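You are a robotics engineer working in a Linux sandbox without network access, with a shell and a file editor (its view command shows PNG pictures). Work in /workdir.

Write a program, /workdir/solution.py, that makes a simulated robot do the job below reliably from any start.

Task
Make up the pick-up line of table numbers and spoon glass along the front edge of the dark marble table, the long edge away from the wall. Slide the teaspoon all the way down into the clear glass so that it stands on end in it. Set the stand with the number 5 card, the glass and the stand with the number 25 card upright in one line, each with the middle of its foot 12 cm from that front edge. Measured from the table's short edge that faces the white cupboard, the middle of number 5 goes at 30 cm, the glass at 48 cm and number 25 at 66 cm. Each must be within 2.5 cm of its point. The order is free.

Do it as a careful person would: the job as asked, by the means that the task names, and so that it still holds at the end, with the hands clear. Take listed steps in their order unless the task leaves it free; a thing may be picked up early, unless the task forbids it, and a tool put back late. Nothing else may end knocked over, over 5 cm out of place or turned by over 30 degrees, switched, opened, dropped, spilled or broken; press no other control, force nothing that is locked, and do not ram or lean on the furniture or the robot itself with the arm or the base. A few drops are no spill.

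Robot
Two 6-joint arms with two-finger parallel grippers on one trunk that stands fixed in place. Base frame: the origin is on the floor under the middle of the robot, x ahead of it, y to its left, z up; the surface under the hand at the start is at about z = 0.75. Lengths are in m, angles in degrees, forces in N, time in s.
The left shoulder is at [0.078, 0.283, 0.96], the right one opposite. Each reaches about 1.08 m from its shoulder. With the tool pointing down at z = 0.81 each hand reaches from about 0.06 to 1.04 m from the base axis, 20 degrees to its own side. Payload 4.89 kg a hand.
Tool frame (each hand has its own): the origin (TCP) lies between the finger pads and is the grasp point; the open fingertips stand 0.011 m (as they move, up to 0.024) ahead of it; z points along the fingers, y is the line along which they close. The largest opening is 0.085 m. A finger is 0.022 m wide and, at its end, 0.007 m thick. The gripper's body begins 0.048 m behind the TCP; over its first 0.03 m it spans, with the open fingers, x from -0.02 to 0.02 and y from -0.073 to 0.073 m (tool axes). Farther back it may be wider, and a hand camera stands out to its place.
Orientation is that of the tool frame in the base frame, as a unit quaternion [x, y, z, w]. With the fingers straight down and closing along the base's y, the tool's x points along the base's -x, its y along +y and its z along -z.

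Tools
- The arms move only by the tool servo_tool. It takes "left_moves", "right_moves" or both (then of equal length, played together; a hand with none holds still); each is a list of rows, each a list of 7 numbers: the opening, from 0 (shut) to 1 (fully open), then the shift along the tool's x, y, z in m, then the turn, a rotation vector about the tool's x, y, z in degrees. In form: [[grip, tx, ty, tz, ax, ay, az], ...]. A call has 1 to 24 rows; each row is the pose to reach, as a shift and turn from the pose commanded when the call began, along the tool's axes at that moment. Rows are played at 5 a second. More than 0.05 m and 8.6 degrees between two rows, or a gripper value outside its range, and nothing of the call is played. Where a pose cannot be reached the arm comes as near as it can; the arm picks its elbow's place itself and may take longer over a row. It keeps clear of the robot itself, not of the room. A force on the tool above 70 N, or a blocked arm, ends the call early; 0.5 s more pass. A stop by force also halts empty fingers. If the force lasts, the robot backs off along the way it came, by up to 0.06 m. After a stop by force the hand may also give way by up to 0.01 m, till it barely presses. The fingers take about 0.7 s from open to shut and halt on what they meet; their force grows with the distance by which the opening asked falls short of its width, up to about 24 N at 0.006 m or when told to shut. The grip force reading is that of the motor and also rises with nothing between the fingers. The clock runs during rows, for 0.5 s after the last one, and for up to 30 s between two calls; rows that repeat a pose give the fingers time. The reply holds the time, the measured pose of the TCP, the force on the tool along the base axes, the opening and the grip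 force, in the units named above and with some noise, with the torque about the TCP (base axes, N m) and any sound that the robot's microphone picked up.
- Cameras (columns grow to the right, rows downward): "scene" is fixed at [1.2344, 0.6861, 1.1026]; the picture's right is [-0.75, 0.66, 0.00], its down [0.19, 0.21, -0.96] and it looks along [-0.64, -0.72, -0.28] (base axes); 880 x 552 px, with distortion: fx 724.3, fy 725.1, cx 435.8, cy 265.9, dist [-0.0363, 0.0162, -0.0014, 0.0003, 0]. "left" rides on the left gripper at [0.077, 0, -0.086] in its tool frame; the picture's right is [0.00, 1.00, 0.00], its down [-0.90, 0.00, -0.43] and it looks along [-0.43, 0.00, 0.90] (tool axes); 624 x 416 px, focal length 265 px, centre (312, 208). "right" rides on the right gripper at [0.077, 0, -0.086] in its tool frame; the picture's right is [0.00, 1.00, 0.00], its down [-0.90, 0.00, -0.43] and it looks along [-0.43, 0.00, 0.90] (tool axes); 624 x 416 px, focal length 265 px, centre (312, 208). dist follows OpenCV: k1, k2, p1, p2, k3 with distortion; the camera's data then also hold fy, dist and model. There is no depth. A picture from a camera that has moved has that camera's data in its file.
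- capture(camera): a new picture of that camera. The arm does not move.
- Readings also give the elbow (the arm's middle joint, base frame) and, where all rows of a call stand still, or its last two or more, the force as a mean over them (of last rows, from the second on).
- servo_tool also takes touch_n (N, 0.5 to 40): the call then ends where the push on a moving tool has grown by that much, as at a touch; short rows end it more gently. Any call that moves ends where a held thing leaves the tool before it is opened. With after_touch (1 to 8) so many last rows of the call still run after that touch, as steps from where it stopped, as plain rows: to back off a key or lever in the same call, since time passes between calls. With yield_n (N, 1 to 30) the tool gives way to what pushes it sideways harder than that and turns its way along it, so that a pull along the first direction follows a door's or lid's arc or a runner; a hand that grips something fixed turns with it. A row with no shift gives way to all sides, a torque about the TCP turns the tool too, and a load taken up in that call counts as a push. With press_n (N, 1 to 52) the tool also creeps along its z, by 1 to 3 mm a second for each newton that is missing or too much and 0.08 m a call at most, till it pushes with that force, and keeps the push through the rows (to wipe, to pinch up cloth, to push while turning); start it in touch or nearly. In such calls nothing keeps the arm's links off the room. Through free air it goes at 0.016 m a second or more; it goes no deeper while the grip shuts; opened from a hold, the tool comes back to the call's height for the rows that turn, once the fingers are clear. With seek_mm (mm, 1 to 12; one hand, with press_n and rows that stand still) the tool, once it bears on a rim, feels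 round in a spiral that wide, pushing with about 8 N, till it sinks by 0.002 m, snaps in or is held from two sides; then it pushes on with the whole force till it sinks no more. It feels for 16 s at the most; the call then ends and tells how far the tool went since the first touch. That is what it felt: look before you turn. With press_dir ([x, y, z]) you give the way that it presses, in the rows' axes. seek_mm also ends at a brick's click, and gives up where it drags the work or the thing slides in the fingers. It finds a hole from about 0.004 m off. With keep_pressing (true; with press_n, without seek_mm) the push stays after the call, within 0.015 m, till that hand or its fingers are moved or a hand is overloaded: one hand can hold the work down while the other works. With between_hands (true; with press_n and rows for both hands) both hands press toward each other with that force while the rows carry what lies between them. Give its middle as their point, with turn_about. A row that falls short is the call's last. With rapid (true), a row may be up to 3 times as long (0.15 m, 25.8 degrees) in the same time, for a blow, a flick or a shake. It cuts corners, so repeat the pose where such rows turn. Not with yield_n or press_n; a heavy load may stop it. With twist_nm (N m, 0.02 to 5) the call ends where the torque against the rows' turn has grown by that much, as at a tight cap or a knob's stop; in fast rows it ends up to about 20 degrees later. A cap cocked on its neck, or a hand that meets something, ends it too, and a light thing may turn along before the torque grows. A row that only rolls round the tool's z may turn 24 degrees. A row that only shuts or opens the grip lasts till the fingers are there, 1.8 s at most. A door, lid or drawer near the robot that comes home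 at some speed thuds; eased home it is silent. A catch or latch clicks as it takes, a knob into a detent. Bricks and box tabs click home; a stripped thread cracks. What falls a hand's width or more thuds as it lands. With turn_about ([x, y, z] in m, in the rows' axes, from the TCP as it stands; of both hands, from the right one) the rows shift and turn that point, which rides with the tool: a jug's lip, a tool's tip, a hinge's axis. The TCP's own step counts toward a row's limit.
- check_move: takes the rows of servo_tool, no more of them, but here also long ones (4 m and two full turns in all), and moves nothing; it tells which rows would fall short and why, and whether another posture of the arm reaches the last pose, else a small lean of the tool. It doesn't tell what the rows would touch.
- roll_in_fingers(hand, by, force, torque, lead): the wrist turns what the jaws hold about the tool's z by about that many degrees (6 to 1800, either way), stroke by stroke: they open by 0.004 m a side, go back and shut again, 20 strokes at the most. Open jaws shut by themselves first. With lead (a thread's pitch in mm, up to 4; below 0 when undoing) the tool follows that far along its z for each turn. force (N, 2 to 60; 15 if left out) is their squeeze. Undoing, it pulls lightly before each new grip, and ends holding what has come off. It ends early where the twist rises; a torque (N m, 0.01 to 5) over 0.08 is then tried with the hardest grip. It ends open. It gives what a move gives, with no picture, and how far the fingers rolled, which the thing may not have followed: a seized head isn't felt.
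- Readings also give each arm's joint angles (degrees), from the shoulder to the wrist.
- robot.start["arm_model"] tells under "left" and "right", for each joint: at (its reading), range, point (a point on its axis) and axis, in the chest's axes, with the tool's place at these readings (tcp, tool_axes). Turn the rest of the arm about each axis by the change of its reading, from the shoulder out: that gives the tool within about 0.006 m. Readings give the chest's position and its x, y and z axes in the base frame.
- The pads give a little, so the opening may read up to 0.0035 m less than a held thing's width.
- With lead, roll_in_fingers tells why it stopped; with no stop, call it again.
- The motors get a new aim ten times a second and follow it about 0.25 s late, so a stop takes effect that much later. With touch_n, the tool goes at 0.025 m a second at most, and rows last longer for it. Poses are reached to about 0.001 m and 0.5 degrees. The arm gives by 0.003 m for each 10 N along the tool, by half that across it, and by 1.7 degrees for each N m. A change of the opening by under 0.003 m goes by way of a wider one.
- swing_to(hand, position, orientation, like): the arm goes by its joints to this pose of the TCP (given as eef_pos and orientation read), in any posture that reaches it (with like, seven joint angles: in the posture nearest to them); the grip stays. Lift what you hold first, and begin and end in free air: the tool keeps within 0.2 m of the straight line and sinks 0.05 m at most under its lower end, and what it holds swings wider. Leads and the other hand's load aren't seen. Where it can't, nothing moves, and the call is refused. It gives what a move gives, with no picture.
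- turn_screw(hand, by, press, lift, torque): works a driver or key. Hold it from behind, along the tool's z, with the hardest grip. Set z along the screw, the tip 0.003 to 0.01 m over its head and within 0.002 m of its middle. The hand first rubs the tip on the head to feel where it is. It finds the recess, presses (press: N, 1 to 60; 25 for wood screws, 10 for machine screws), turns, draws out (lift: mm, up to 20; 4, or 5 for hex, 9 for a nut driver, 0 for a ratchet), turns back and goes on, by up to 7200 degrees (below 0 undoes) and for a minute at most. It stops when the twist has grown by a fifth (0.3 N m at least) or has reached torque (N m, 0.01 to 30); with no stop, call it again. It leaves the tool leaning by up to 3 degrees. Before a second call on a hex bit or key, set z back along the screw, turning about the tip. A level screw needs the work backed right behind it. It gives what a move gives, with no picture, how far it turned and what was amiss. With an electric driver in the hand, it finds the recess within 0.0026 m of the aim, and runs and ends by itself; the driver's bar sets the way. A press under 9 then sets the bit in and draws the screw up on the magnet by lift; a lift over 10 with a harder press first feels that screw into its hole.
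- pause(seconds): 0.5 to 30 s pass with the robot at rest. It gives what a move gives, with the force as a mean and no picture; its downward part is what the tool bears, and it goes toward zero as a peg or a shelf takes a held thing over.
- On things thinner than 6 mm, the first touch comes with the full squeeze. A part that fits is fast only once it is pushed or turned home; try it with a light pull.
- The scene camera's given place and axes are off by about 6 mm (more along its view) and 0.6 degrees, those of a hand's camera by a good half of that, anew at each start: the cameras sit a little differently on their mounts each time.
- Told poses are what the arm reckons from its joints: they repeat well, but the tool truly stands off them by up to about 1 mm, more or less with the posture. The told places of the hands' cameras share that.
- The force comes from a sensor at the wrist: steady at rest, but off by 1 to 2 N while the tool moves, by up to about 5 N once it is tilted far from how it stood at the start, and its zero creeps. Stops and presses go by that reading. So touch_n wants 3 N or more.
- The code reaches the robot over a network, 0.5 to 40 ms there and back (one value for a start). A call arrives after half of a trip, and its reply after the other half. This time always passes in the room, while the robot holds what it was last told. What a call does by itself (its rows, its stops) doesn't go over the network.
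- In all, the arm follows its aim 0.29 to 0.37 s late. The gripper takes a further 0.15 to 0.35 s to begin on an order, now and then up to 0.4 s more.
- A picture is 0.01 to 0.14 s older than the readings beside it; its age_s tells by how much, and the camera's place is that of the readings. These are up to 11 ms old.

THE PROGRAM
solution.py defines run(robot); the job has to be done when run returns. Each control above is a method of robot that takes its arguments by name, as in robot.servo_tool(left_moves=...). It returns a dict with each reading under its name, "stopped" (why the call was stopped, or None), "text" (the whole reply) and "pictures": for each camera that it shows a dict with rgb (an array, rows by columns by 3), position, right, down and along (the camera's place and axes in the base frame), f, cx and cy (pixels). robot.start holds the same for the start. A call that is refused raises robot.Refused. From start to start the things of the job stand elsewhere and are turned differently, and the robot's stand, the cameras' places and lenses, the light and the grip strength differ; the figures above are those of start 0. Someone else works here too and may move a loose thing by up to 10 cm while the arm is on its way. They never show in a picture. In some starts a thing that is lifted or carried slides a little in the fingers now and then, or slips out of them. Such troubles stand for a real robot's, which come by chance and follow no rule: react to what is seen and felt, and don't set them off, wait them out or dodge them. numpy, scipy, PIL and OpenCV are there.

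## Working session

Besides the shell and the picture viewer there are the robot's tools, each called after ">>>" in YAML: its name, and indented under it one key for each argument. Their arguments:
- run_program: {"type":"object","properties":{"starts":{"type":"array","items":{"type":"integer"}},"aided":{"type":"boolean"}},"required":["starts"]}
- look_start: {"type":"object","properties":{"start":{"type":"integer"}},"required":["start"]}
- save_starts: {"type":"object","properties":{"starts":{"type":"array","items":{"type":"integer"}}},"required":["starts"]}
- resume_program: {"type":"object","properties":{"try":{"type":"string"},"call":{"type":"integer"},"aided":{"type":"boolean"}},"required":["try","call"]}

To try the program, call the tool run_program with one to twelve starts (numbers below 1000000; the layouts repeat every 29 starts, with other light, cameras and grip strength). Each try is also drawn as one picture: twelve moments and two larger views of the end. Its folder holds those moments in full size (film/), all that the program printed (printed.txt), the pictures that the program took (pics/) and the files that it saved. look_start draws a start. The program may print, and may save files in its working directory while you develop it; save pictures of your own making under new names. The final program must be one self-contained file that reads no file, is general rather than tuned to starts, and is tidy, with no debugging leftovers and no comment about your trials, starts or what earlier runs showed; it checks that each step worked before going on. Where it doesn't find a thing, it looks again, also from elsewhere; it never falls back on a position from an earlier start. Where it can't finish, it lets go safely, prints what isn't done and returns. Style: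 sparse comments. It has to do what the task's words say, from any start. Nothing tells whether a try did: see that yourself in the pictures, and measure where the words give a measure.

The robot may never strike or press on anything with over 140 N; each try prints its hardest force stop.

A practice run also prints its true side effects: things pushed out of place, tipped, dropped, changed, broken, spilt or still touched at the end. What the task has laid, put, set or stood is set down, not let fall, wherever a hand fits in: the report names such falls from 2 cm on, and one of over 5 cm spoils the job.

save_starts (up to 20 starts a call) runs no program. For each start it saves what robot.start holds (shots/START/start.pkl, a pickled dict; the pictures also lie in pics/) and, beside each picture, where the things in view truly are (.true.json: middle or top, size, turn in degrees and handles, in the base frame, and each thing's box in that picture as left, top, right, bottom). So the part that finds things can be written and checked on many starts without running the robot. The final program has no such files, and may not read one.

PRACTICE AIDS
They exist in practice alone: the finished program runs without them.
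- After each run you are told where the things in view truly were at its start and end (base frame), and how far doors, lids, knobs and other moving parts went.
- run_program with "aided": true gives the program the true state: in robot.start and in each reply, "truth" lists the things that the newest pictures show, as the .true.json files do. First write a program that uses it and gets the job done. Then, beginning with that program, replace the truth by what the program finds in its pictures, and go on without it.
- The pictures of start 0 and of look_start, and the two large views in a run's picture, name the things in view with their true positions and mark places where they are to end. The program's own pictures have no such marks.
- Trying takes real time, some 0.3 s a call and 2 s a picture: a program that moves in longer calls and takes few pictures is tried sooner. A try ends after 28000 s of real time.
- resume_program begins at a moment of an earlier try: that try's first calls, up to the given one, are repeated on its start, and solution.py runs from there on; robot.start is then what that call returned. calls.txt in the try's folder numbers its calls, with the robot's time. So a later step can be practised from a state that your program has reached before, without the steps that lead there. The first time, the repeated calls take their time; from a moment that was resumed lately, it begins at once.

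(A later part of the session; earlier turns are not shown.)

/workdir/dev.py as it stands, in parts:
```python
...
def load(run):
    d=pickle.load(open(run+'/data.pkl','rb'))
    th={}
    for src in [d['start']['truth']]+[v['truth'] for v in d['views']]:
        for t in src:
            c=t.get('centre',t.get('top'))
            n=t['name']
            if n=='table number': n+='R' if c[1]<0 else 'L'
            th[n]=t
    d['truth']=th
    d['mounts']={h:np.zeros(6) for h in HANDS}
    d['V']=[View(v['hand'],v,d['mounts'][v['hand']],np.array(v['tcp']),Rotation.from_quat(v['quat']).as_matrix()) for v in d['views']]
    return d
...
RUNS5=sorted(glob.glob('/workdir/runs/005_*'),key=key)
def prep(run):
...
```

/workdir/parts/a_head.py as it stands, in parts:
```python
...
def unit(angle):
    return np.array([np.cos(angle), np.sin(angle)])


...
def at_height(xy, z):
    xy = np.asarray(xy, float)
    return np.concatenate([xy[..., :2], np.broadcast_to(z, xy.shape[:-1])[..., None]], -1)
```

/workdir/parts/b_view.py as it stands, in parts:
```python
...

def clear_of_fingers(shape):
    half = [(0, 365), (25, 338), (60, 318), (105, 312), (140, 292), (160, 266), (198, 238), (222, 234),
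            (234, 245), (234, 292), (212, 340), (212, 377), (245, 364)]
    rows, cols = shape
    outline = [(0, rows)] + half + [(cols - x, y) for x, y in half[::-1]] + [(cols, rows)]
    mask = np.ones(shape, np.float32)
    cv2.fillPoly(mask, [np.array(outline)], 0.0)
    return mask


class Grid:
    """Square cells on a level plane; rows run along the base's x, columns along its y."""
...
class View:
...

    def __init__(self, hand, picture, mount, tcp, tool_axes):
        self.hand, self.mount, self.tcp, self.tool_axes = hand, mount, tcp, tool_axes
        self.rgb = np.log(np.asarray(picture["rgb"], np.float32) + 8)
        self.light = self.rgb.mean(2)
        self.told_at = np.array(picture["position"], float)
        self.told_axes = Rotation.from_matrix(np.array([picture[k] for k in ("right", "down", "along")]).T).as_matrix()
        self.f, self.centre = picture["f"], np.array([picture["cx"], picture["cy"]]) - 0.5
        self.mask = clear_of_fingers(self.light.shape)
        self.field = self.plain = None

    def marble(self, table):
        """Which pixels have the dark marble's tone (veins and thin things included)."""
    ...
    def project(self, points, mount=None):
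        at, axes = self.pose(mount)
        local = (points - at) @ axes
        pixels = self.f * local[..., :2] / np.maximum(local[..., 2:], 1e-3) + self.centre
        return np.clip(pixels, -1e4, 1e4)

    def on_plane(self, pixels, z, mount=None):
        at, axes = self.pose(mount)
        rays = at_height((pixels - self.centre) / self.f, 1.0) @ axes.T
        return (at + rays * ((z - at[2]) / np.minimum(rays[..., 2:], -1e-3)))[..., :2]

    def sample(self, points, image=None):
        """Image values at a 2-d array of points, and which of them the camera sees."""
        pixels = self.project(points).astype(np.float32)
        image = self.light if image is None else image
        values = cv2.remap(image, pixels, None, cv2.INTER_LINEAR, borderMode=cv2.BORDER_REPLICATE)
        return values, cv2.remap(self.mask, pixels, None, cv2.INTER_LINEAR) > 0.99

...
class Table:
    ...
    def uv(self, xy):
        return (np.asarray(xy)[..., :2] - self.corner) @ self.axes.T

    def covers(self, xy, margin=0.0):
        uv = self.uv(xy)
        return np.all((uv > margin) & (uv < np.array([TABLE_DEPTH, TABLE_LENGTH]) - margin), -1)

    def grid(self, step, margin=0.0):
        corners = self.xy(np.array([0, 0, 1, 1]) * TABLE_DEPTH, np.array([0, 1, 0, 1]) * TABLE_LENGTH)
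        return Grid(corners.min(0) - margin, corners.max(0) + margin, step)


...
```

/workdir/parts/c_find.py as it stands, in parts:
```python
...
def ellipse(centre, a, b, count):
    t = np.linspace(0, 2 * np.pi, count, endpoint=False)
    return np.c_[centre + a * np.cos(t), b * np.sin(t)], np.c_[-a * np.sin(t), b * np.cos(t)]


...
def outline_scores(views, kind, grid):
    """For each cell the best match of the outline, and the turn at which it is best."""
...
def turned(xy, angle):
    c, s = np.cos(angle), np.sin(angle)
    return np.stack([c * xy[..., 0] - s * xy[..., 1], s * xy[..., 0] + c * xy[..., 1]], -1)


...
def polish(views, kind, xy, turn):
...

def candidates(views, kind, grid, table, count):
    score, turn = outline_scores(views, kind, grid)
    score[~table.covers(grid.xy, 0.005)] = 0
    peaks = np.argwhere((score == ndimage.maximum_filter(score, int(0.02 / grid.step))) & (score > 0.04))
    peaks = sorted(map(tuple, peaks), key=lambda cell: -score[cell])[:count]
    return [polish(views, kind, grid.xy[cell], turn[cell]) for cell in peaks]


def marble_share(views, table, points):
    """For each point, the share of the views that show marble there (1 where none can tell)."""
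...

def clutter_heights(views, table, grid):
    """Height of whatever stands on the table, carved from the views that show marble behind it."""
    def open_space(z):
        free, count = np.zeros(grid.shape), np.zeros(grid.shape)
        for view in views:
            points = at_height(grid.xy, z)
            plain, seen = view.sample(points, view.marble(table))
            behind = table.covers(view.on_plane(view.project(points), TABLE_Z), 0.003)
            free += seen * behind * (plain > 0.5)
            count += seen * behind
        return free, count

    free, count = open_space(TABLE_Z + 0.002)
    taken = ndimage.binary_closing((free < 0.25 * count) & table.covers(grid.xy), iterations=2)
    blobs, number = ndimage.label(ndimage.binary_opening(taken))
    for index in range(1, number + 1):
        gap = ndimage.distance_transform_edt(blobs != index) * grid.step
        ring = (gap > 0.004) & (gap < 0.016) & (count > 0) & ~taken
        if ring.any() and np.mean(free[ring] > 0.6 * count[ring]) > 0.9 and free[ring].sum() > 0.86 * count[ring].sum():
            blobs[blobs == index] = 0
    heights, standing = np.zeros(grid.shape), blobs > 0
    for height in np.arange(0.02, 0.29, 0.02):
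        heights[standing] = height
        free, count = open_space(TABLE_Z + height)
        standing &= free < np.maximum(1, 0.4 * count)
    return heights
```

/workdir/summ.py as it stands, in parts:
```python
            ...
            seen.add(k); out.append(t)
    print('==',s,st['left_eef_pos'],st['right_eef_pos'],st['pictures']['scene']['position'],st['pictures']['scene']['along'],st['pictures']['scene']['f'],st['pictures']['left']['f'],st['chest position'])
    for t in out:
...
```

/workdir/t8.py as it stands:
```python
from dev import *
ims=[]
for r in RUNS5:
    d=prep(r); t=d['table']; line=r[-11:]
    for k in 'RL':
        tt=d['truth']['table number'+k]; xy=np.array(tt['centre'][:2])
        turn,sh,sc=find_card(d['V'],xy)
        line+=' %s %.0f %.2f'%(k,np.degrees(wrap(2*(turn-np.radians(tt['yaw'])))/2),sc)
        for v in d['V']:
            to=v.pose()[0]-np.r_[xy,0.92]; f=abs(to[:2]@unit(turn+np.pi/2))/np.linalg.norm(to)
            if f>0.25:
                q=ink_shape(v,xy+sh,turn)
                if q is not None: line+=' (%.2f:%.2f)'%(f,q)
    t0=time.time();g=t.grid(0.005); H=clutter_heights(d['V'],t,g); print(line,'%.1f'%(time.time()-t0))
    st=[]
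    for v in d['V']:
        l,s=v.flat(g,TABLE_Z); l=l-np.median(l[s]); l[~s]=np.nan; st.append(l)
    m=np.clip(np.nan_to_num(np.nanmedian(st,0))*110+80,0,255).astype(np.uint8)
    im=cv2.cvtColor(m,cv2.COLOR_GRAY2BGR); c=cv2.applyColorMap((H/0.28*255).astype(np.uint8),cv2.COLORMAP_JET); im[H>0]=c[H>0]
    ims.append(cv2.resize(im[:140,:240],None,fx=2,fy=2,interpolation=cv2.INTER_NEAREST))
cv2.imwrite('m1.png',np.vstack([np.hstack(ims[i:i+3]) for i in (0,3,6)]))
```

View /workdir/m1.png

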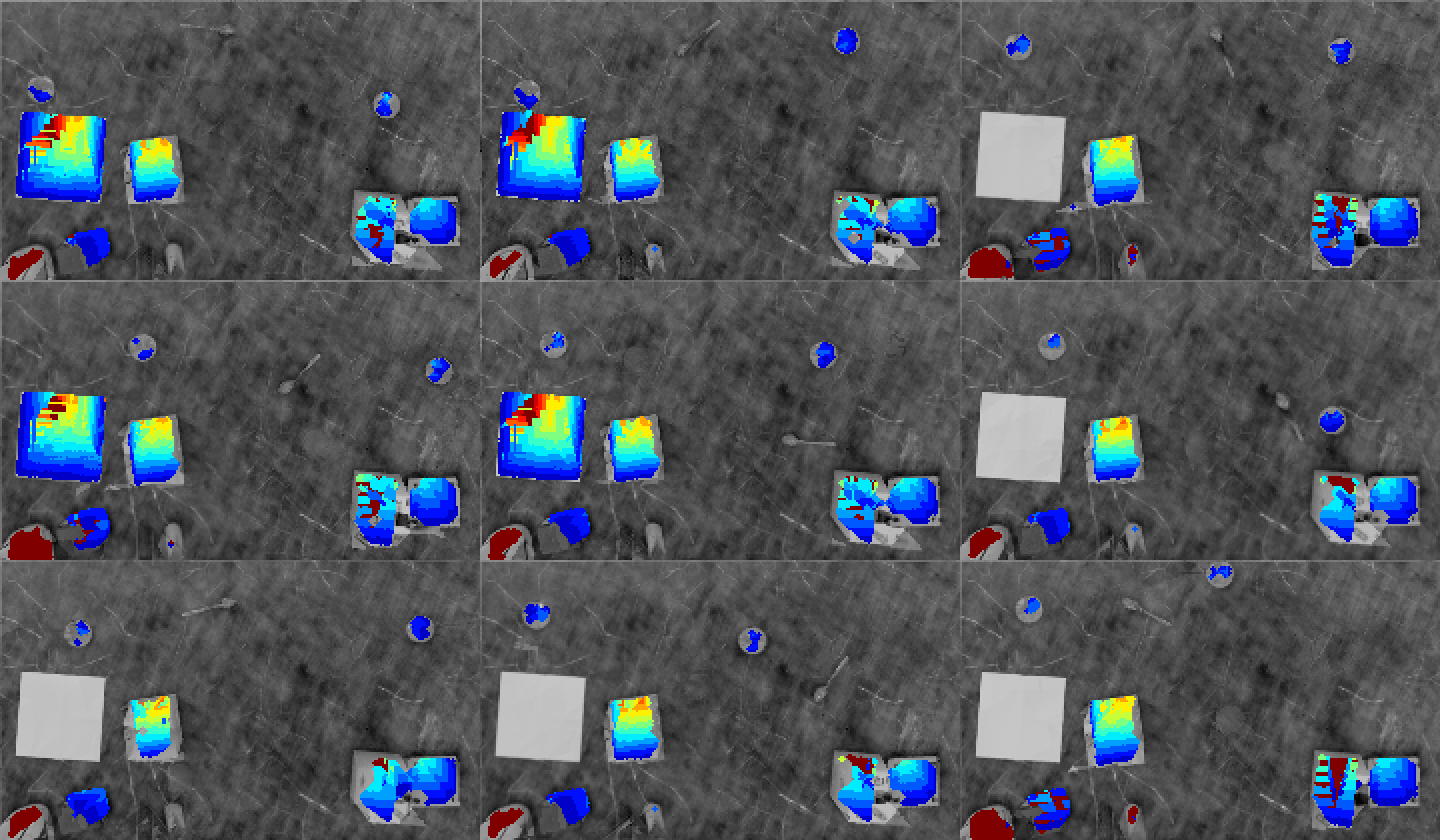

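```bash
cd /workdir; python3 - <<'E'
s=open('parts/c_find.py').read()
a=s.index("def clutter_heights")
s=s[:a]+'''def clutter_heights(views, table, grid, ignore):
    """Height of whatever else stands on the table, carved from the views that show marble behind it."""
    def open_share(z):
        free, count = np.zeros(grid.shape), np.zeros(grid.shape)
        points = at_height(grid.xy, z)
        for view in views:
            plain, seen = view.sample(points, view.marble(table))
            seen &= table.covers(view.on_plane(view.project(points), TABLE_Z), 0.003)
            free += seen * (plain > 0.5)
            count += seen
        return np.where(count > 0, free / np.maximum(count, 1), np.nan)

    ground = open_share(TABLE_Z + 0.002)
    taken = ground <= 0.5
    for xy, radius in ignore:
        taken &= np.linalg.norm(grid.xy - xy, axis=-1) > radius
    taken = ndimage.binary_fill_holes(ndimage.binary_closing(ndimage.binary_opening(taken), iterations=2))
    blobs, number = ndimage.label(taken)
    levels = np.arange(0.02, 0.29, 0.02)
    solid = np.logical_and.accumulate([~(open_share(TABLE_Z + h) > 0.3) for h in levels])
    heights = np.zeros(grid.shape)
    for index in range(1, number + 1):
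        blob = blobs == index
        inside, outside = (ndimage.distance_transform_edt(m) * grid.step for m in (blob, ~blob))
        rims = [ground[(gap > 0.007) & (gap < 0.016) & np.isfinite(ground)] for gap in (inside, outside)]
        # The outline of something flat falls on the same place from every side.
        flat = min(map(len, rims)) > 10 and rims[1].mean() - rims[0].mean() > 0.85
        if DEBUG and min(map(len, rims)) > 10: print('   ',np.round(table.uv(grid.xy[blob].mean(0))*100), blob.sum(), '%.2f'%(rims[1].mean() - rims[0].mean()),end='')
        if not flat and np.any(ground[blob] < 0.3):
            heights[ndimage.binary_dilation(blob)] = 0.03 + 0.02 * np.percentile(solid.sum(0)[blob], 90)
    return heights
'''
open('parts/c_find.py','w').write(s)
s=open('t8.py').read()
s=s.replace("H=clutter_heights(d['V'],t,g); print(line,'%.1f'%(time.time()-t0))","H=clutter_heights(d['V'],t,g,[(np.array(d['truth']['table number'+k]['centre'][:2]),0.042) for k in 'RL']+[(np.array(d['truth']['teaspoon']['centre'][:2])+0.047*unit(np.radians(d['truth']['teaspoon']['yaw'])),0.03)]); print()").replace("from dev import *","from dev import *\nimport dev; dev.DEBUG=True")
open('t8.py','w').write(s)
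E
python3 t8.py 2>&1 | grep -v -i "warn\|nanmed"
```

```text
    [29. 33.] 54 1.00    [39. 15.] 1834 0.91    [43. 38.] 862 0.52    [ 57. 100.] 1623 0.67    [62. 22.] 353 0.81    [63. 43.] 49 0.49    [66.  7.] 325 0.68
    [29. 33.] 53 1.00    [39. 15.] 1784 0.94    [42. 38.] 847 0.53    [ 57. 100.] 1603 0.68    [62. 22.] 344 0.79    [63. 43.] 48 0.56    [66.  7.] 308 0.64
    [29. 33.] 54 1.00    [39. 15.] 1837 0.92    [44. 37.] 955 0.51    [57. 99.] 1508 0.75    [62. 22.] 389 0.93    [65. 43.] 148 0.62    [66.  7.] 309 0.81
    [29. 33.] 52 0.95    [39. 15.] 1871 0.91    [43. 38.] 914 0.50    [ 57. 100.] 1579 0.69    [62. 21.] 429 0.80    [65. 42.] 109 0.54    [66.  7.] 342 0.88
    [29. 33.] 53 0.97    [39. 15.] 1822 0.92    [42. 38.] 855 0.53    [ 57. 101.] 1537 0.69    [62. 22.] 349 0.79    [63. 43.] 47 0.49    [66.  7.] 328 0.70
    [29. 33.] 55 1.00    [39. 15.] 1829 0.94    [43. 38.] 837 0.56    [ 57. 101.] 1511 0.67    [62. 22.] 364 0.78    [63. 43.] 53 0.57    [66.  6.] 266 0.71
    [29. 33.] 50 1.00    [39. 15.] 1808 0.95    [42. 38.] 803 0.52    [ 56. 101.] 1466 0.68    [62. 22.] 352 0.82    [66.  6.] 296 0.73
    [29. 33.] 52 1.00    [39. 15.] 1825 0.97    [43. 38.] 836 0.55    [ 57. 101.] 1514 0.69    [62. 22.] 355 0.80    [66.  6.] 276 0.74    [63. 43.] 49 0.52
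    [29. 33.] 56 1.00    [39. 15.] 1832 0.93    [43. 38.] 916 0.52    [ 56. 100.] 1491 0.80    [62. 22.] 387 0.91    [65. 43.] 154 0.61    [66.  7.] 328 0.83
    [28. 33.] 57 0.97    [39. 15.] 1838 0.93    [42. 38.] 857 0.55    [ 40. 107.] 27 0.47    [ 57. 100.] 1660 0.68    [62. 22.] 357 0.80    [63. 43.] 42 0.50    [66.  7.] 298 0.70
```

View /workdir/m1.png

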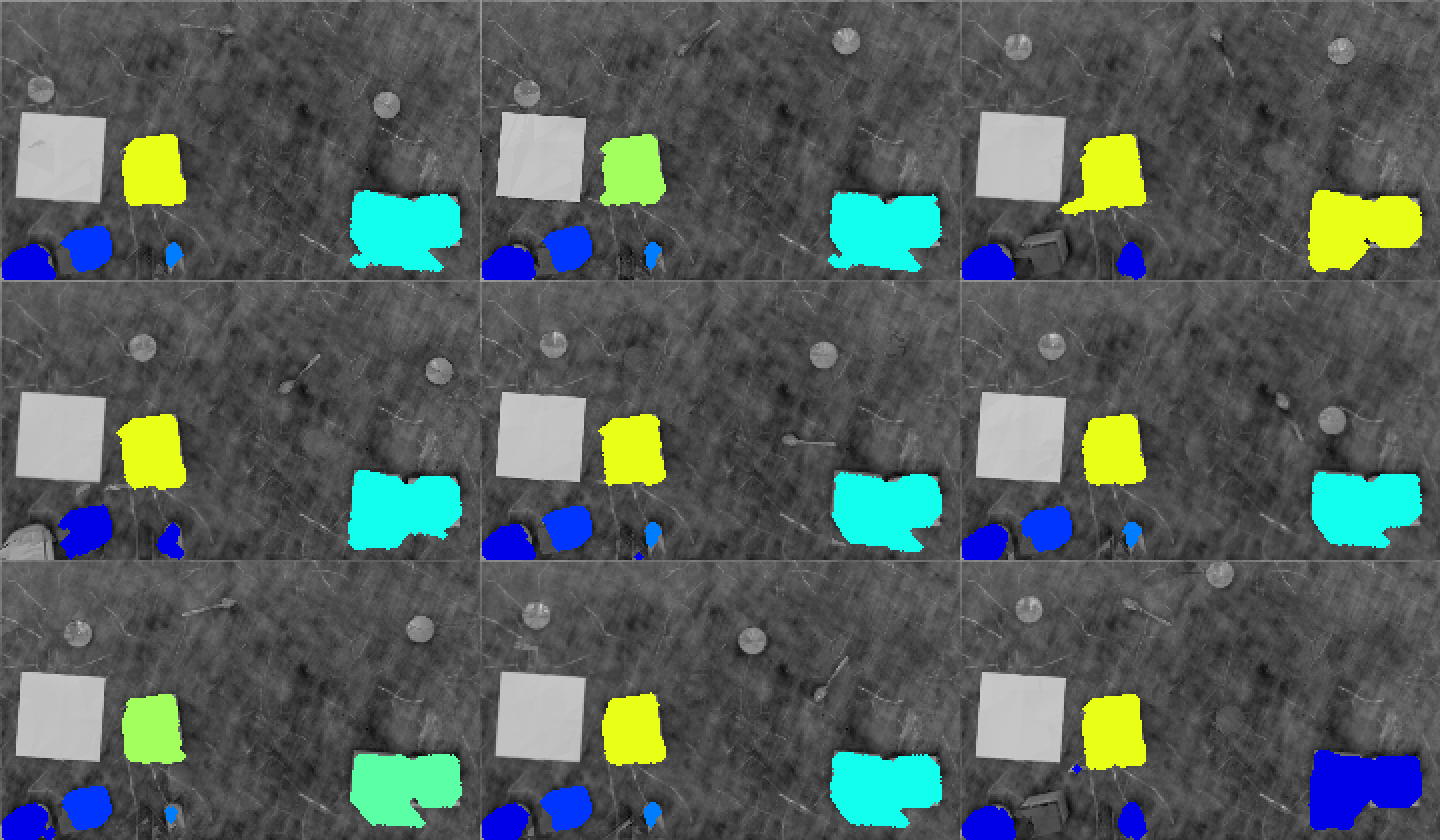

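```bash
cd /workdir; python3 - <<'E'
s=open('parts/c_find.py').read()
s=s.replace('''        return np.where(count > 0, free / np.maximum(count, 1), np.nan)

    ground = open_share(TABLE_Z + 0.002)''','''        return np.where(count > 0, free / np.maximum(count, 1), np.nan), count

    ground, looks = open_share(TABLE_Z + 0.002)''')
s=s.replace("[~(open_share(TABLE_Z + h) > 0.3) for h in levels]","[~(open_share(TABLE_Z + h)[0] > 0.3) for h in levels]")
s=s.replace("flat = min(map(len, rims)) > 10 and rims[1].mean() - rims[0].mean() > 0.85","flat = min(map(len, rims)) > 10 and looks[blob].mean() > 3 and rims[1].mean() - rims[0].mean() > 0.83")
s=''.join(l for l in s.splitlines(True) if 'if DEBUG' not in l)
s=s.replace("if not flat and np.any(ground[blob] < 0.3):","if not flat and np.sum(ground[blob] < 0.3) > 8:").replace("[blob], 90)","[blob], 80)")
s=s.replace('''def candidates(views, kind, grid, table, count):
    score, turn = outline_scores(views, kind, grid)
    score[~table.covers(grid.xy, 0.005)] = 0
    peaks = np.argwhere((score == ndimage.maximum_filter(score, int(0.02 / grid.step))) & (score > 0.04))
    peaks = sorted(map(tuple, peaks), key=lambda cell: -score[cell])[:count]
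    return [polish(views, kind, grid.xy[cell], turn[cell]) for cell in peaks]
''','''def judge(views, table, kind, xy, turn):
    """Fit an outline near a first guess; gives its score, place and turn."""
    pose, match = polish(views, kind, xy, turn)
    xy, turn, score = pose[:2], pose[2], match.mean()
    if kind == "spoon":
        beside = np.array([[s, side * (0.026 if s > 0.02 else 0.015)] for s in np.linspace(-0.07, 0.07, 12) for side in (-1, 1)])
        share = marble_share(views, table, at_height(xy + turned(beside, turn), TABLE_Z)).mean()
        score = (score + min(match[:52].mean(), match[55:].mean())) / 2 * (0.3 + 0.7 * share)
    else:
        radius = 0.048 if kind == "stand" else 0.025
        score *= 0.5 + 0.5 * marble_share(views, table, at_height(xy + ellipse(0.0, radius, radius, 24)[0], TABLE_Z)).mean()
    return score, xy, turn


def search(views, table, kind, grid, count=6):
    """The best separate matches on the grid, best first."""
    score, turn = outline_scores(views, kind, grid)
    score[~table.covers(grid.xy, 0.005)] = 0
    peaks = np.argwhere((score == ndimage.maximum_filter(score, int(0.02 / grid.step))) & (score > 0.04))
    peaks = sorted(map(tuple, peaks), key=lambda cell: -score[cell])[:count]
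    found = []
    for match in sorted((judge(views, table, kind, grid.xy[cell], turn[cell]) for cell in peaks), key=lambda m: -m[0]):
        if all(np.linalg.norm(match[1] - other[1]) > 0.05 for other in found):
            found.append(match)
    return found
''')
open('parts/c_find.py','w').write(s)
s=open('parts/b_view.py').read()
s=s.replace("def clear_of_fingers(shape):","def clear_of_fingers(shape, opening):")
s=s.replace('''    cv2.fillPoly(mask, [np.array(outline)], 0.0)
''','''    cv2.fillPoly(mask, [np.array(outline)], 0.0)
    if opening < MAX_OPENING - 0.004:
        mask[215:, 170:cols - 170] = 0
        mask[270:] = 0
''')
s=s.replace("def __init__(self, hand, picture, mount, tcp, tool_axes):","def __init__(self, hand, picture, mount, tcp, tool_axes, opening):").replace("clear_of_fingers(self.light.shape)","clear_of_fingers(self.light.shape, opening)")
open('parts/b_view.py','w').write(s)
s=open('dev.py').read()
s=s.replace(".as_matrix())",".as_matrix(),v.get('opening',0.085))")
open('dev.py','w').write(s)
E
cat > t4.py <<'E'
from dev import *
for r in RUNS5:
    d=prep(r); t=d['table']; g=t.grid(0.0015,0.04); line=r[-11:]
    t0=time.time()
    for kind,names in (('stand',['table numberR','table numberL']),('glass',['tumbler']),('spoon',['teaspoon'])):
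        C=search(d['V'],t,kind,g,12)
        line+=' | '+kind
        for c in C[:len(names)]:
            e=min([(c[1]-d['truth'][n]['centre'][:2])*1e3 for n in names],key=np.linalg.norm)
            line+=' %.2f %s'%(c[0],e)
        c=C[len(names)]
        line+=' other %.2f %s'%(c[0],np.round(t.uv(c[1])*100))
    print(line,'%.1f'%(time.time()-t0))
E
python3 t4.py
cat > parts/d_plan.py <<'E'


# ---------------------------------------------------------------- reach and clearance
# A tool pose is (x, y, z, yaw, tilt): the fingers lean by `tilt` from straight down toward `yaw`
# and close along a level line.

UP = np.array([0.0, 0.0, 1.0, 0.0, 0.0])
POSE_SCALE = np.array([1.0, 1.0, 1.0, 0.2, 0.25])
FINGERTIPS = 4


def tool_axes(poses):
    yaw, tilt = poses[..., 3], poses[..., 4]
    c, s, ct, st = np.cos(yaw), np.sin(yaw), np.cos(tilt), np.sin(tilt)
    return np.stack([np.stack([-c * ct, -s * ct, -st], -1), np.stack([-s, c, 0 * c], -1),
                     np.stack([c * st, s * st, -ct], -1)], -1)


def to_tool(pose, points):
    return (points - pose[:3]) @ tool_axes(pose)


def from_tool(poses, points):
    return poses[..., None, :3] + points @ np.swapaxes(tool_axes(poses), -1, -2)


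def fingertip_reach(opening):
    return np.interp(opening, [0.0, 0.02, 0.04, 0.06, 0.075, MAX_OPENING], [0.0245, 0.024, 0.0225, 0.019, 0.015, 0.011])


def hand_spheres(opening):
    """Rows of x, y, z and radius in the tool frame, the fingertips first."""
    y, tip = opening / 2, fingertip_reach(opening)
    pair = [(y + 0.005, tip - 0.008, 0.012), (y + 0.007, tip - 0.025, 0.013), (y + 0.016, tip - 0.045, 0.02),
            (0.04 + y / 3, -0.058, 0.021), (0.053, -0.085, 0.021), (0.02, -0.07, 0.025)]
    rows = [(0.0, side * y, z, r) for y, z, r in pair for side in (-1, 1)]
    rows += [(0, 0, -0.12, 0.042), (0, 0, -0.16, 0.042), (0, 0, -0.2, 0.044), (0, 0, -0.242, 0.052), (0, 0, -0.275, 0.048),
             (0.08, 0, -0.098, 0.023), (0.052, 0, -0.115, 0.012), (-0.041, 0, -0.096, 0.022), (-0.041, 0, -0.114, 0.022)]
    return np.array(rows)


class Linkage:
    """Where an arm's links lie for given tool poses, with the elbow up."""

    def __init__(self, start, hand):
        model = start["arm_model"][hand]
        point, across = np.array(model["point"]), np.array(model["axis"][1])
        in_plane = point - np.outer(point @ across, across)
        centre = point[5] + np.array(model["axis"][5]) * ((point[6] - point[5]) @ model["axis"][5])
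        self.base = np.array(start["chest position"]) + point[0]
        self.upper, self.fore = (np.linalg.norm(in_plane[b] - in_plane[a]) for a, b in ((1, 3), (3, 4)))
        self.offset = (centre - point[0]) @ across
        self.wrist, self.tool = np.linalg.norm(centre - point[5]), np.linalg.norm(centre - model["tcp"])

    def solve(self, poses):
        """Shoulder, elbow (both sides), forearm's end, wrist (two points), and the ease: above 0 in reach."""
        axes = tool_axes(poses)
        centre = poses[:, :3] - self.tool * axes[..., 2]
        away = centre - self.base
        radius = np.hypot(away[:, 0], away[:, 1])
        heading = np.arctan2(away[:, 1], away[:, 0]) - np.arcsin(np.clip(self.offset / radius, -1, 1))
        ahead, across = at_height(unit(heading).T, 0.0), at_height(unit(heading + np.pi / 2).T, 0.0)
        link = np.cross(axes[..., 2], across)
        bend = np.linalg.norm(link, axis=1)
        link /= bend[:, None] + 1e-9
        wrist = centre - self.wrist * link
        out, up = np.sum((wrist - self.base) * ahead, 1), wrist[:, 2] - self.base[2]
        span = np.hypot(out, up)
        rise = np.arctan2(up, out) + np.arccos(np.clip((self.upper ** 2 + span ** 2 - self.fore ** 2) / (2 * self.upper * span), -1, 1))
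        elbow = self.base + self.upper * (np.cos(rise)[:, None] * ahead + np.sin(rise)[:, None] * UP[:3])
        roll = np.arctan2(np.sum(link * axes[..., 1], 1), -np.sum(link * axes[..., 0], 1))
        ease = np.min([(self.upper + self.fore - 0.006 - span) / 0.04, (span - 0.24) / 0.08, (radius - 0.24) / 0.08,
                       (np.radians(168) - np.abs(roll)) / 0.35, (bend - 0.42) / 0.2,
                       (np.pi - 0.5 - np.abs(poses[:, 3] - heading) + 0.5) / 0.1], 0)
        side = self.offset * across
        return (self.base + side, elbow + side, elbow, wrist - side, wrist, centre), ease

    def spheres(self, poses, opening):
        (_, outer, elbow, end, wrist, centre), ease = self.solve(poses)
        links = [(centre, wrist, 0.5, 0.045), (centre, wrist, 1.0, 0.052), (centre, wrist, 1.3, 0.048),
                 (wrist, end, 0.5, 0.045), (wrist, end, 1.0, 0.052), (wrist, end, 1.25, 0.048),
                 (end, elbow, 0.2, 0.05), (end, elbow, 0.45, 0.05), (end, elbow, 0.7, 0.055), (elbow, outer, 0.5, 0.11)]
        hand = hand_spheres(opening)
        points = np.concatenate([from_tool(poses, hand[:, :3]), np.stack([a + (b - a) * t for a, b, t, _ in links], 1)], 1)
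        return points, np.r_[hand[:, 3], [link[3] for link in links]], ease


def prism(xy, low, high, radius=0.0, half=(0.0, 0.0), turn=0.0):
    return xy[0], xy[1], low, high, radius, half[0], half[1], turn


def prism_distance(points, shape):
    x, y, low, high, radius, half_a, half_b, turn = map(np.float32, shape)
    a, b = points[..., 0] - x, points[..., 1] - y
    if half_a or half_b:
        a, b = a * np.cos(turn) + b * np.sin(turn), b * np.cos(turn) - a * np.sin(turn)
        a, b = np.maximum(np.abs(a) - half_a, 0), np.maximum(np.abs(b) - half_b, 0)
    level, upright = np.sqrt(a * a + b * b) - radius, np.maximum(low - points[..., 2], points[..., 2] - high)
    return np.sqrt(np.maximum(level, 0) ** 2 + np.maximum(upright, 0) ** 2) + np.minimum(np.maximum(level, upright), 0)


class Room:
    """What does not move: the table, the clutter on it, unseen space beyond it and the robot's frame."""

    def __init__(self, table, grid, heights, bases):
        self.table, self.grid = table, grid
        self.top = prism(table.xy(TABLE_DEPTH / 2, TABLE_LENGTH / 2), 0.0, TABLE_Z, 0.01,
                         (TABLE_DEPTH / 2, TABLE_LENGTH / 2), table.angle)
        x = bases[0][0]
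        self.shapes = [prism((x, 0.0), 0.0, 0.81, 0.02, (0.09, 0.53)), prism((0.0, 0.0), 0.0, 2.0, 0.06)]
        self.shapes += [prism(base, 0.0, base[2] + 0.07, 0.08) for base in bases]
        self.shapes += [prism(table.xy(u, v), 0.0, 2.0, 0.2, half, table.angle) for u, v, half in (
            (TABLE_DEPTH + 0.21, 0.6, (0.0, 1.5)), (1.0, -0.38, (0.7, 0.0)), (0.6, TABLE_LENGTH + 0.45, (1.0, 0.0)))]
        solid = np.arange(0.0, 0.45, grid.step) < heights[..., None]
        self.clutter = np.full(solid.shape, 1.0, np.float32)
        if solid.any():
            self.clutter[:] = (ndimage.distance_transform_edt(~solid) - ndimage.distance_transform_edt(solid)) * grid.step

    def distance(self, points):
        cell = np.concatenate([self.grid.cell(points), (points[..., 2:] - TABLE_Z) / self.grid.step], -1)
        cell = np.clip(np.rint(cell).astype(int), 0, np.array(self.clutter.shape) - 1)
        distance = self.clutter[cell[..., 0], cell[..., 1], cell[..., 2]]
        for shape in self.shapes:
            distance = np.minimum(distance, prism_distance(points, shape))
        return distance


class Space:
    """Ease and clearance of one arm, with a given opening and load, among given shapes."""

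    def __init__(self, linkage, room, shapes, opening=MAX_OPENING, load=None):
        self.linkage, self.room, self.shapes, self.opening, self.load = linkage, room, shapes, opening, load

    def measure(self, poses):
        flat = poses.reshape(-1, 5)
        points, radii, ease = self.linkage.spheres(flat, self.opening)
        above = (prism_distance(points[:, FINGERTIPS:], self.room.top) - radii[FINGERTIPS:]).min(1)
        if self.load is not None:
            points, radii = np.concatenate([points, from_tool(flat, self.load[:, :3])], 1), np.r_[radii, self.load[:, 3]]
        points = points.astype(np.float32)
        distance = self.room.distance(points)
        for shape in self.shapes:
            distance = np.minimum(distance, prism_distance(points, shape))
        clear = np.minimum((distance - radii).min(1), above + 0.01)
        return ease.reshape(poses.shape[:-1]), clear.reshape(poses.shape[:-1])

    def strain(self, poses, want=0.04):
        """A cost for each pose, and whether it may be used at all."""
        ease, clear = self.measure(poses)
        cost = 0.3 * np.maximum(1 - ease, 0) ** 2 + np.maximum(1 - clear / want, 0) ** 2
        return cost + 20 * np.maximum(-ease, 0) + 400 * np.maximum(0.006 - clear, 0), (ease > 0) & (clear > 0.002)

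    def route(self, start, end, want=0.05, climb=0.0):
        """Corner poses of a clear way and its cost, or None; `climb` is the cost of height above both ends."""
        floor = min(start[2], end[2])
        ends = self.measure(np.array([start, end]))
        need_ease, need_clear = min(0.0, ends[0].min() - 0.02), min(0.008, ends[1].min() - 0.002)
        line = along_path(np.array([start, end]), 60)
        if self.strain(line, min(want, max(ends[1].min() - 0.002, 0.012)))[0].max() <= max(self.strain(line[[0, -1]], 0.012)[0].max(), 0.1):
            return np.array([start, end]), path_length(line) + self.strain(line, want)[0].mean()

        def costs(corners, count):
            poses = np.array([along_path(c, count) for c in corners])
            strain = self.strain(poses, want)[0]
            height = np.maximum(poses[..., 2] - max(start[2], end[2]), 0)
            return path_length(corners) + strain.mean(1) + 0.3 * strain.max(1) + climb * (height.mean(1) + height.max(1))

        random = np.random.default_rng(0)
        for attempt in range(3):
            shares = np.sort(random.uniform(-0.1, 1.1, (150, 2 + attempt)).clip(0, 1), 1)
            shares[::3, 0], shares[::3, -1] = 0.0, 1.0
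            vias = start + shares[..., None] * (end - start)
            vias += random.normal(size=vias.shape) * random.uniform(0, 1, (150, 1, 1)) * [0.16, 0.16, 0.03, 0.5, 0.0]
            vias[::3, :, 2] = random.uniform(max(start[2], end[2]), 1.14, (50, 1))
            for size in (0.06, 0.04, 0.03, 0.02, 0.012, 0.008, 0.0):
                vias[..., 2] = vias[..., 2].clip(floor, 1.2)
                corners = np.concatenate([np.broadcast_to(start, (len(vias), 1, 5)), vias, np.broadcast_to(end, (len(vias), 1, 5))], 1)
                cost = costs(corners, 40 if size else 110)
                best = np.argsort(cost)[:8]
                changed = np.repeat(vias[best], 8 if size > 0.01 else 1, 0)
                change = random.normal(size=changed.shape) * (random.uniform(size=changed.shape) < 0.5) * size * [1, 1, 0.7, 4, 0]
                vias = np.concatenate([vias[best], changed + change])
            for index in best:
                ease, clear = self.measure(along_path(corners[index], 200))
                if ease.min() >= need_ease and clear.min() >= need_clear:
                    return corners[index], cost[index]
        return None


def path_length(corners):
    return np.linalg.norm(np.diff(corners, axis=-2) * POSE_SCALE, axis=-1).sum(-1)


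def along_path(corners, shares):
    """Poses at given shares of the way (or at so many even steps)."""
    shares = np.linspace(0, 1, shares) if np.isscalar(shares) else shares
    gone = np.r_[0, np.cumsum(np.linalg.norm(np.diff(corners, axis=0) * POSE_SCALE, axis=1) + 1e-9)]
    return np.stack([np.interp(shares * gone[-1], gone, column) for column in corners.T], 1)
E
cat > t9.py <<'E'
from dev import *
d=load(RUNS5[0]); st=d['start']
for v in d['views'][::1]:
    L=Linkage(st,v['hand']); A=Rotation.from_quat(v['quat']).as_matrix()
    yaw=np.arctan2(-A[0,1],A[1,1]); tilt=np.arctan2(A[:2,2]@unit(yaw),-A[2,2])
    p=np.r_[v['tcp'],yaw,tilt][None]
    pts,e=L.solve(p); print(v['hand'],np.degrees([yaw,tilt]),np.abs(tool_axes(p)[0]-A).max().round(3),pts[2][0]*1e3,e,v['joints'])
print(vars(L), st['right_elbow'], L.solve(np.r_[st['left_eef_pos'],0,0][None])[0][2]*1e3, st['left_elbow'])
E
python3 t9.py
```

```text
/005_start4 | stand 0.60 [-1.   0.3] 0.56 [-2.5 -2.4] other 0.30 [12.  4.] | glass 0.56 [-3.  -0.9] other 0.34 [57.  6.] | spoon 0.42 [-0.7 -1.6] other 0.24 [60.  9.] 8.8
/005_start7 | stand 0.60 [ 0.4 -2.7] 0.54 [-0.8  1. ] other 0.27 [12.  4.] | glass 0.60 [-2.3 -1.7] other 0.34 [57.  7.] | spoon 0.49 [ 0.3 -1. ] other 0.23 [61.  9.] 7.5
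005_start10 | stand 0.56 [-0.3  0.2] 0.52 [-0.3 -1. ] other 0.25 [12.  3.] | glass 0.47 [-1.3  0.6] other 0.35 [56.  6.] | spoon 0.55 [0.6 0.4] other 0.25 [60.  9.] 7.3
005_start12 | stand 0.58 [-1.4  1.5] 0.55 [-2.1 -0.3] other 0.26 [12.  3.] | glass 0.51 [-2.9  0. ] other 0.31 [56.  6.] | spoon 0.63 [-0.8  0.5] other 0.22 [ 48. 107.] 8.8
005_start15 | stand 0.66 [-3.1 -0.3] 0.57 [-1.8  1.2] other 0.30 [19. 39.] | glass 0.55 [-0.4  1.5] other 0.35 [57.  6.] | spoon 0.58 [-1.9  1.4] other 0.24 [47. 97.] 7.8
005_start20 | stand 0.73 [-1.1 -0.8] 0.60 [-0.8 -0.4] other 0.25 [12.  4.] | glass 0.42 [-1.4  1.2] other 0.32 [57.  7.] | spoon 0.62 [-0.1  0.4] other 0.27 [ 48. 107.] 6.3
005_start25 | stand 0.59 [ 0.1 -0.6] 0.57 [-0.7  0.7] other 0.23 [54. 36.] | glass 0.43 [-0.6 -0.1] other 0.32 [57.  6.] | spoon 0.48 [ 0.5 -0. ] other 0.25 [60.  9.] 6.4
005_start27 | stand 0.64 [-1.1 -0.5] 0.63 [0.3 0.3] other 0.28 [12.  3.] | glass 0.53 [-2.3 -1. ] other 0.31 [57.  7.] | spoon 0.58 [ 0.3 -0.3] other 0.31 [11.  9.] 6.7
005_start29 | stand 0.61 [ 0.8 -0.8] 0.60 [-0.2 -2. ] other 0.23 [64.  9.] | glass 0.49 [-1. -0.] other 0.35 [56.  6.] | spoon 0.49 [ 0.3 -0.9] other 0.24 [47. 97.] 6.3
005_start46 | stand 0.64 [-0.5  0.1] 0.64 [0.9 0.1] other 0.34 [12. 55.] | glass 0.46 [-1.1 -0.1] other 0.34 [57.  6.] | spoon 0.45 [0.4 1.1] other 0.23 [ 2. 79.] 6.5
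right [ -0.1 -15.1] 0.002 [ 121.9 -427.3 1380.4] [2.9] [-6.7, 8.4, 0.0, 81.7, 75.2, 91.6, -6.4]
left [ -0.1 -15.1] 0.004 [ 143.2  414.6 1376.8] [2.9] [3.6, 11.3, 0.0, 78.3, 74.6, 88.9, 3.4]
right [-0.1 -7.9] 0.0 [ 187.5 -443.1 1364.8] [2.9] [-10.3, 17.8, 0.0, 78.3, 88.3, 91.4, -10.1]
left [ 0.  -7.9] 0.002 [ 233.7  389.2 1346.8] [2.9] [10.0, 24.5, 0.0, 68.8, 85.5, 88.6, 9.9]
right [-0.1 -7.9] 0.0 [ 254.8 -366.9 1334. ] [2.9] [15.3, 28.4, 0.0, 63.2, 83.9, 87.9, 15.2]
left [ 0.  -7.9] 0.004 [ 186.4  458.1 1364. ] [2.9] [-16.9, 18.2, 0.0, 77.8, 88.3, 92.2, -16.8]
right [-50.1  -0.2] 0.002 [ 399.3 -325.3 1197.8] [0.1] [15.6, 56.2, 0.0, 16.5, 72.5, 89.9, 65.6]
left [-60.1   0.1] 0.002 [ 310.2  482.6 1297.9] [1.8] [-14.1, 37.4, 0.0, 50.5, 87.8, 89.8, -74.2]
right [10.  10.3] 0.0 [ 313.  -381.8 1299.4] [2.1] [8.6, 37.0, 0.0, 54.2, 101.4, 89.8, -1.4]
left [-9.9 10.1] 0.001 [ 292.4  430.5 1315.8] [2.6] [-2.6, 33.2, 0.0, 60.4, 103.5, 87.8, -12.3]
right [60.   0.2] 0.002 [ 312.7 -458.3 1299.7] [1.8] [-8.6, 37.1, 0.0, 50.8, 87.8, 89.7, -68.7]
left [50.1  0.2] 0.003 [ 368.3  358.2 1246.2] [0.7] [11.3, 48.0, 0.0, 32.1, 80.0, 90.2, 61.3]
{'base': array([0.1, 0.4, 1. ]), 'upper': np.float64(0.4250356276094661), 'fore': np.float64(0.3920614531940561), 'offset': np.float64(-0.13393817), 'wrist': np.float64(0.10004524939889008), 'tool': np.float64(0.24198016045979287)} [0.058, -0.4128, 1.3851] [[  97.9  417.4 1383.3]] [0.0981, 0.41, 1.383]
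```

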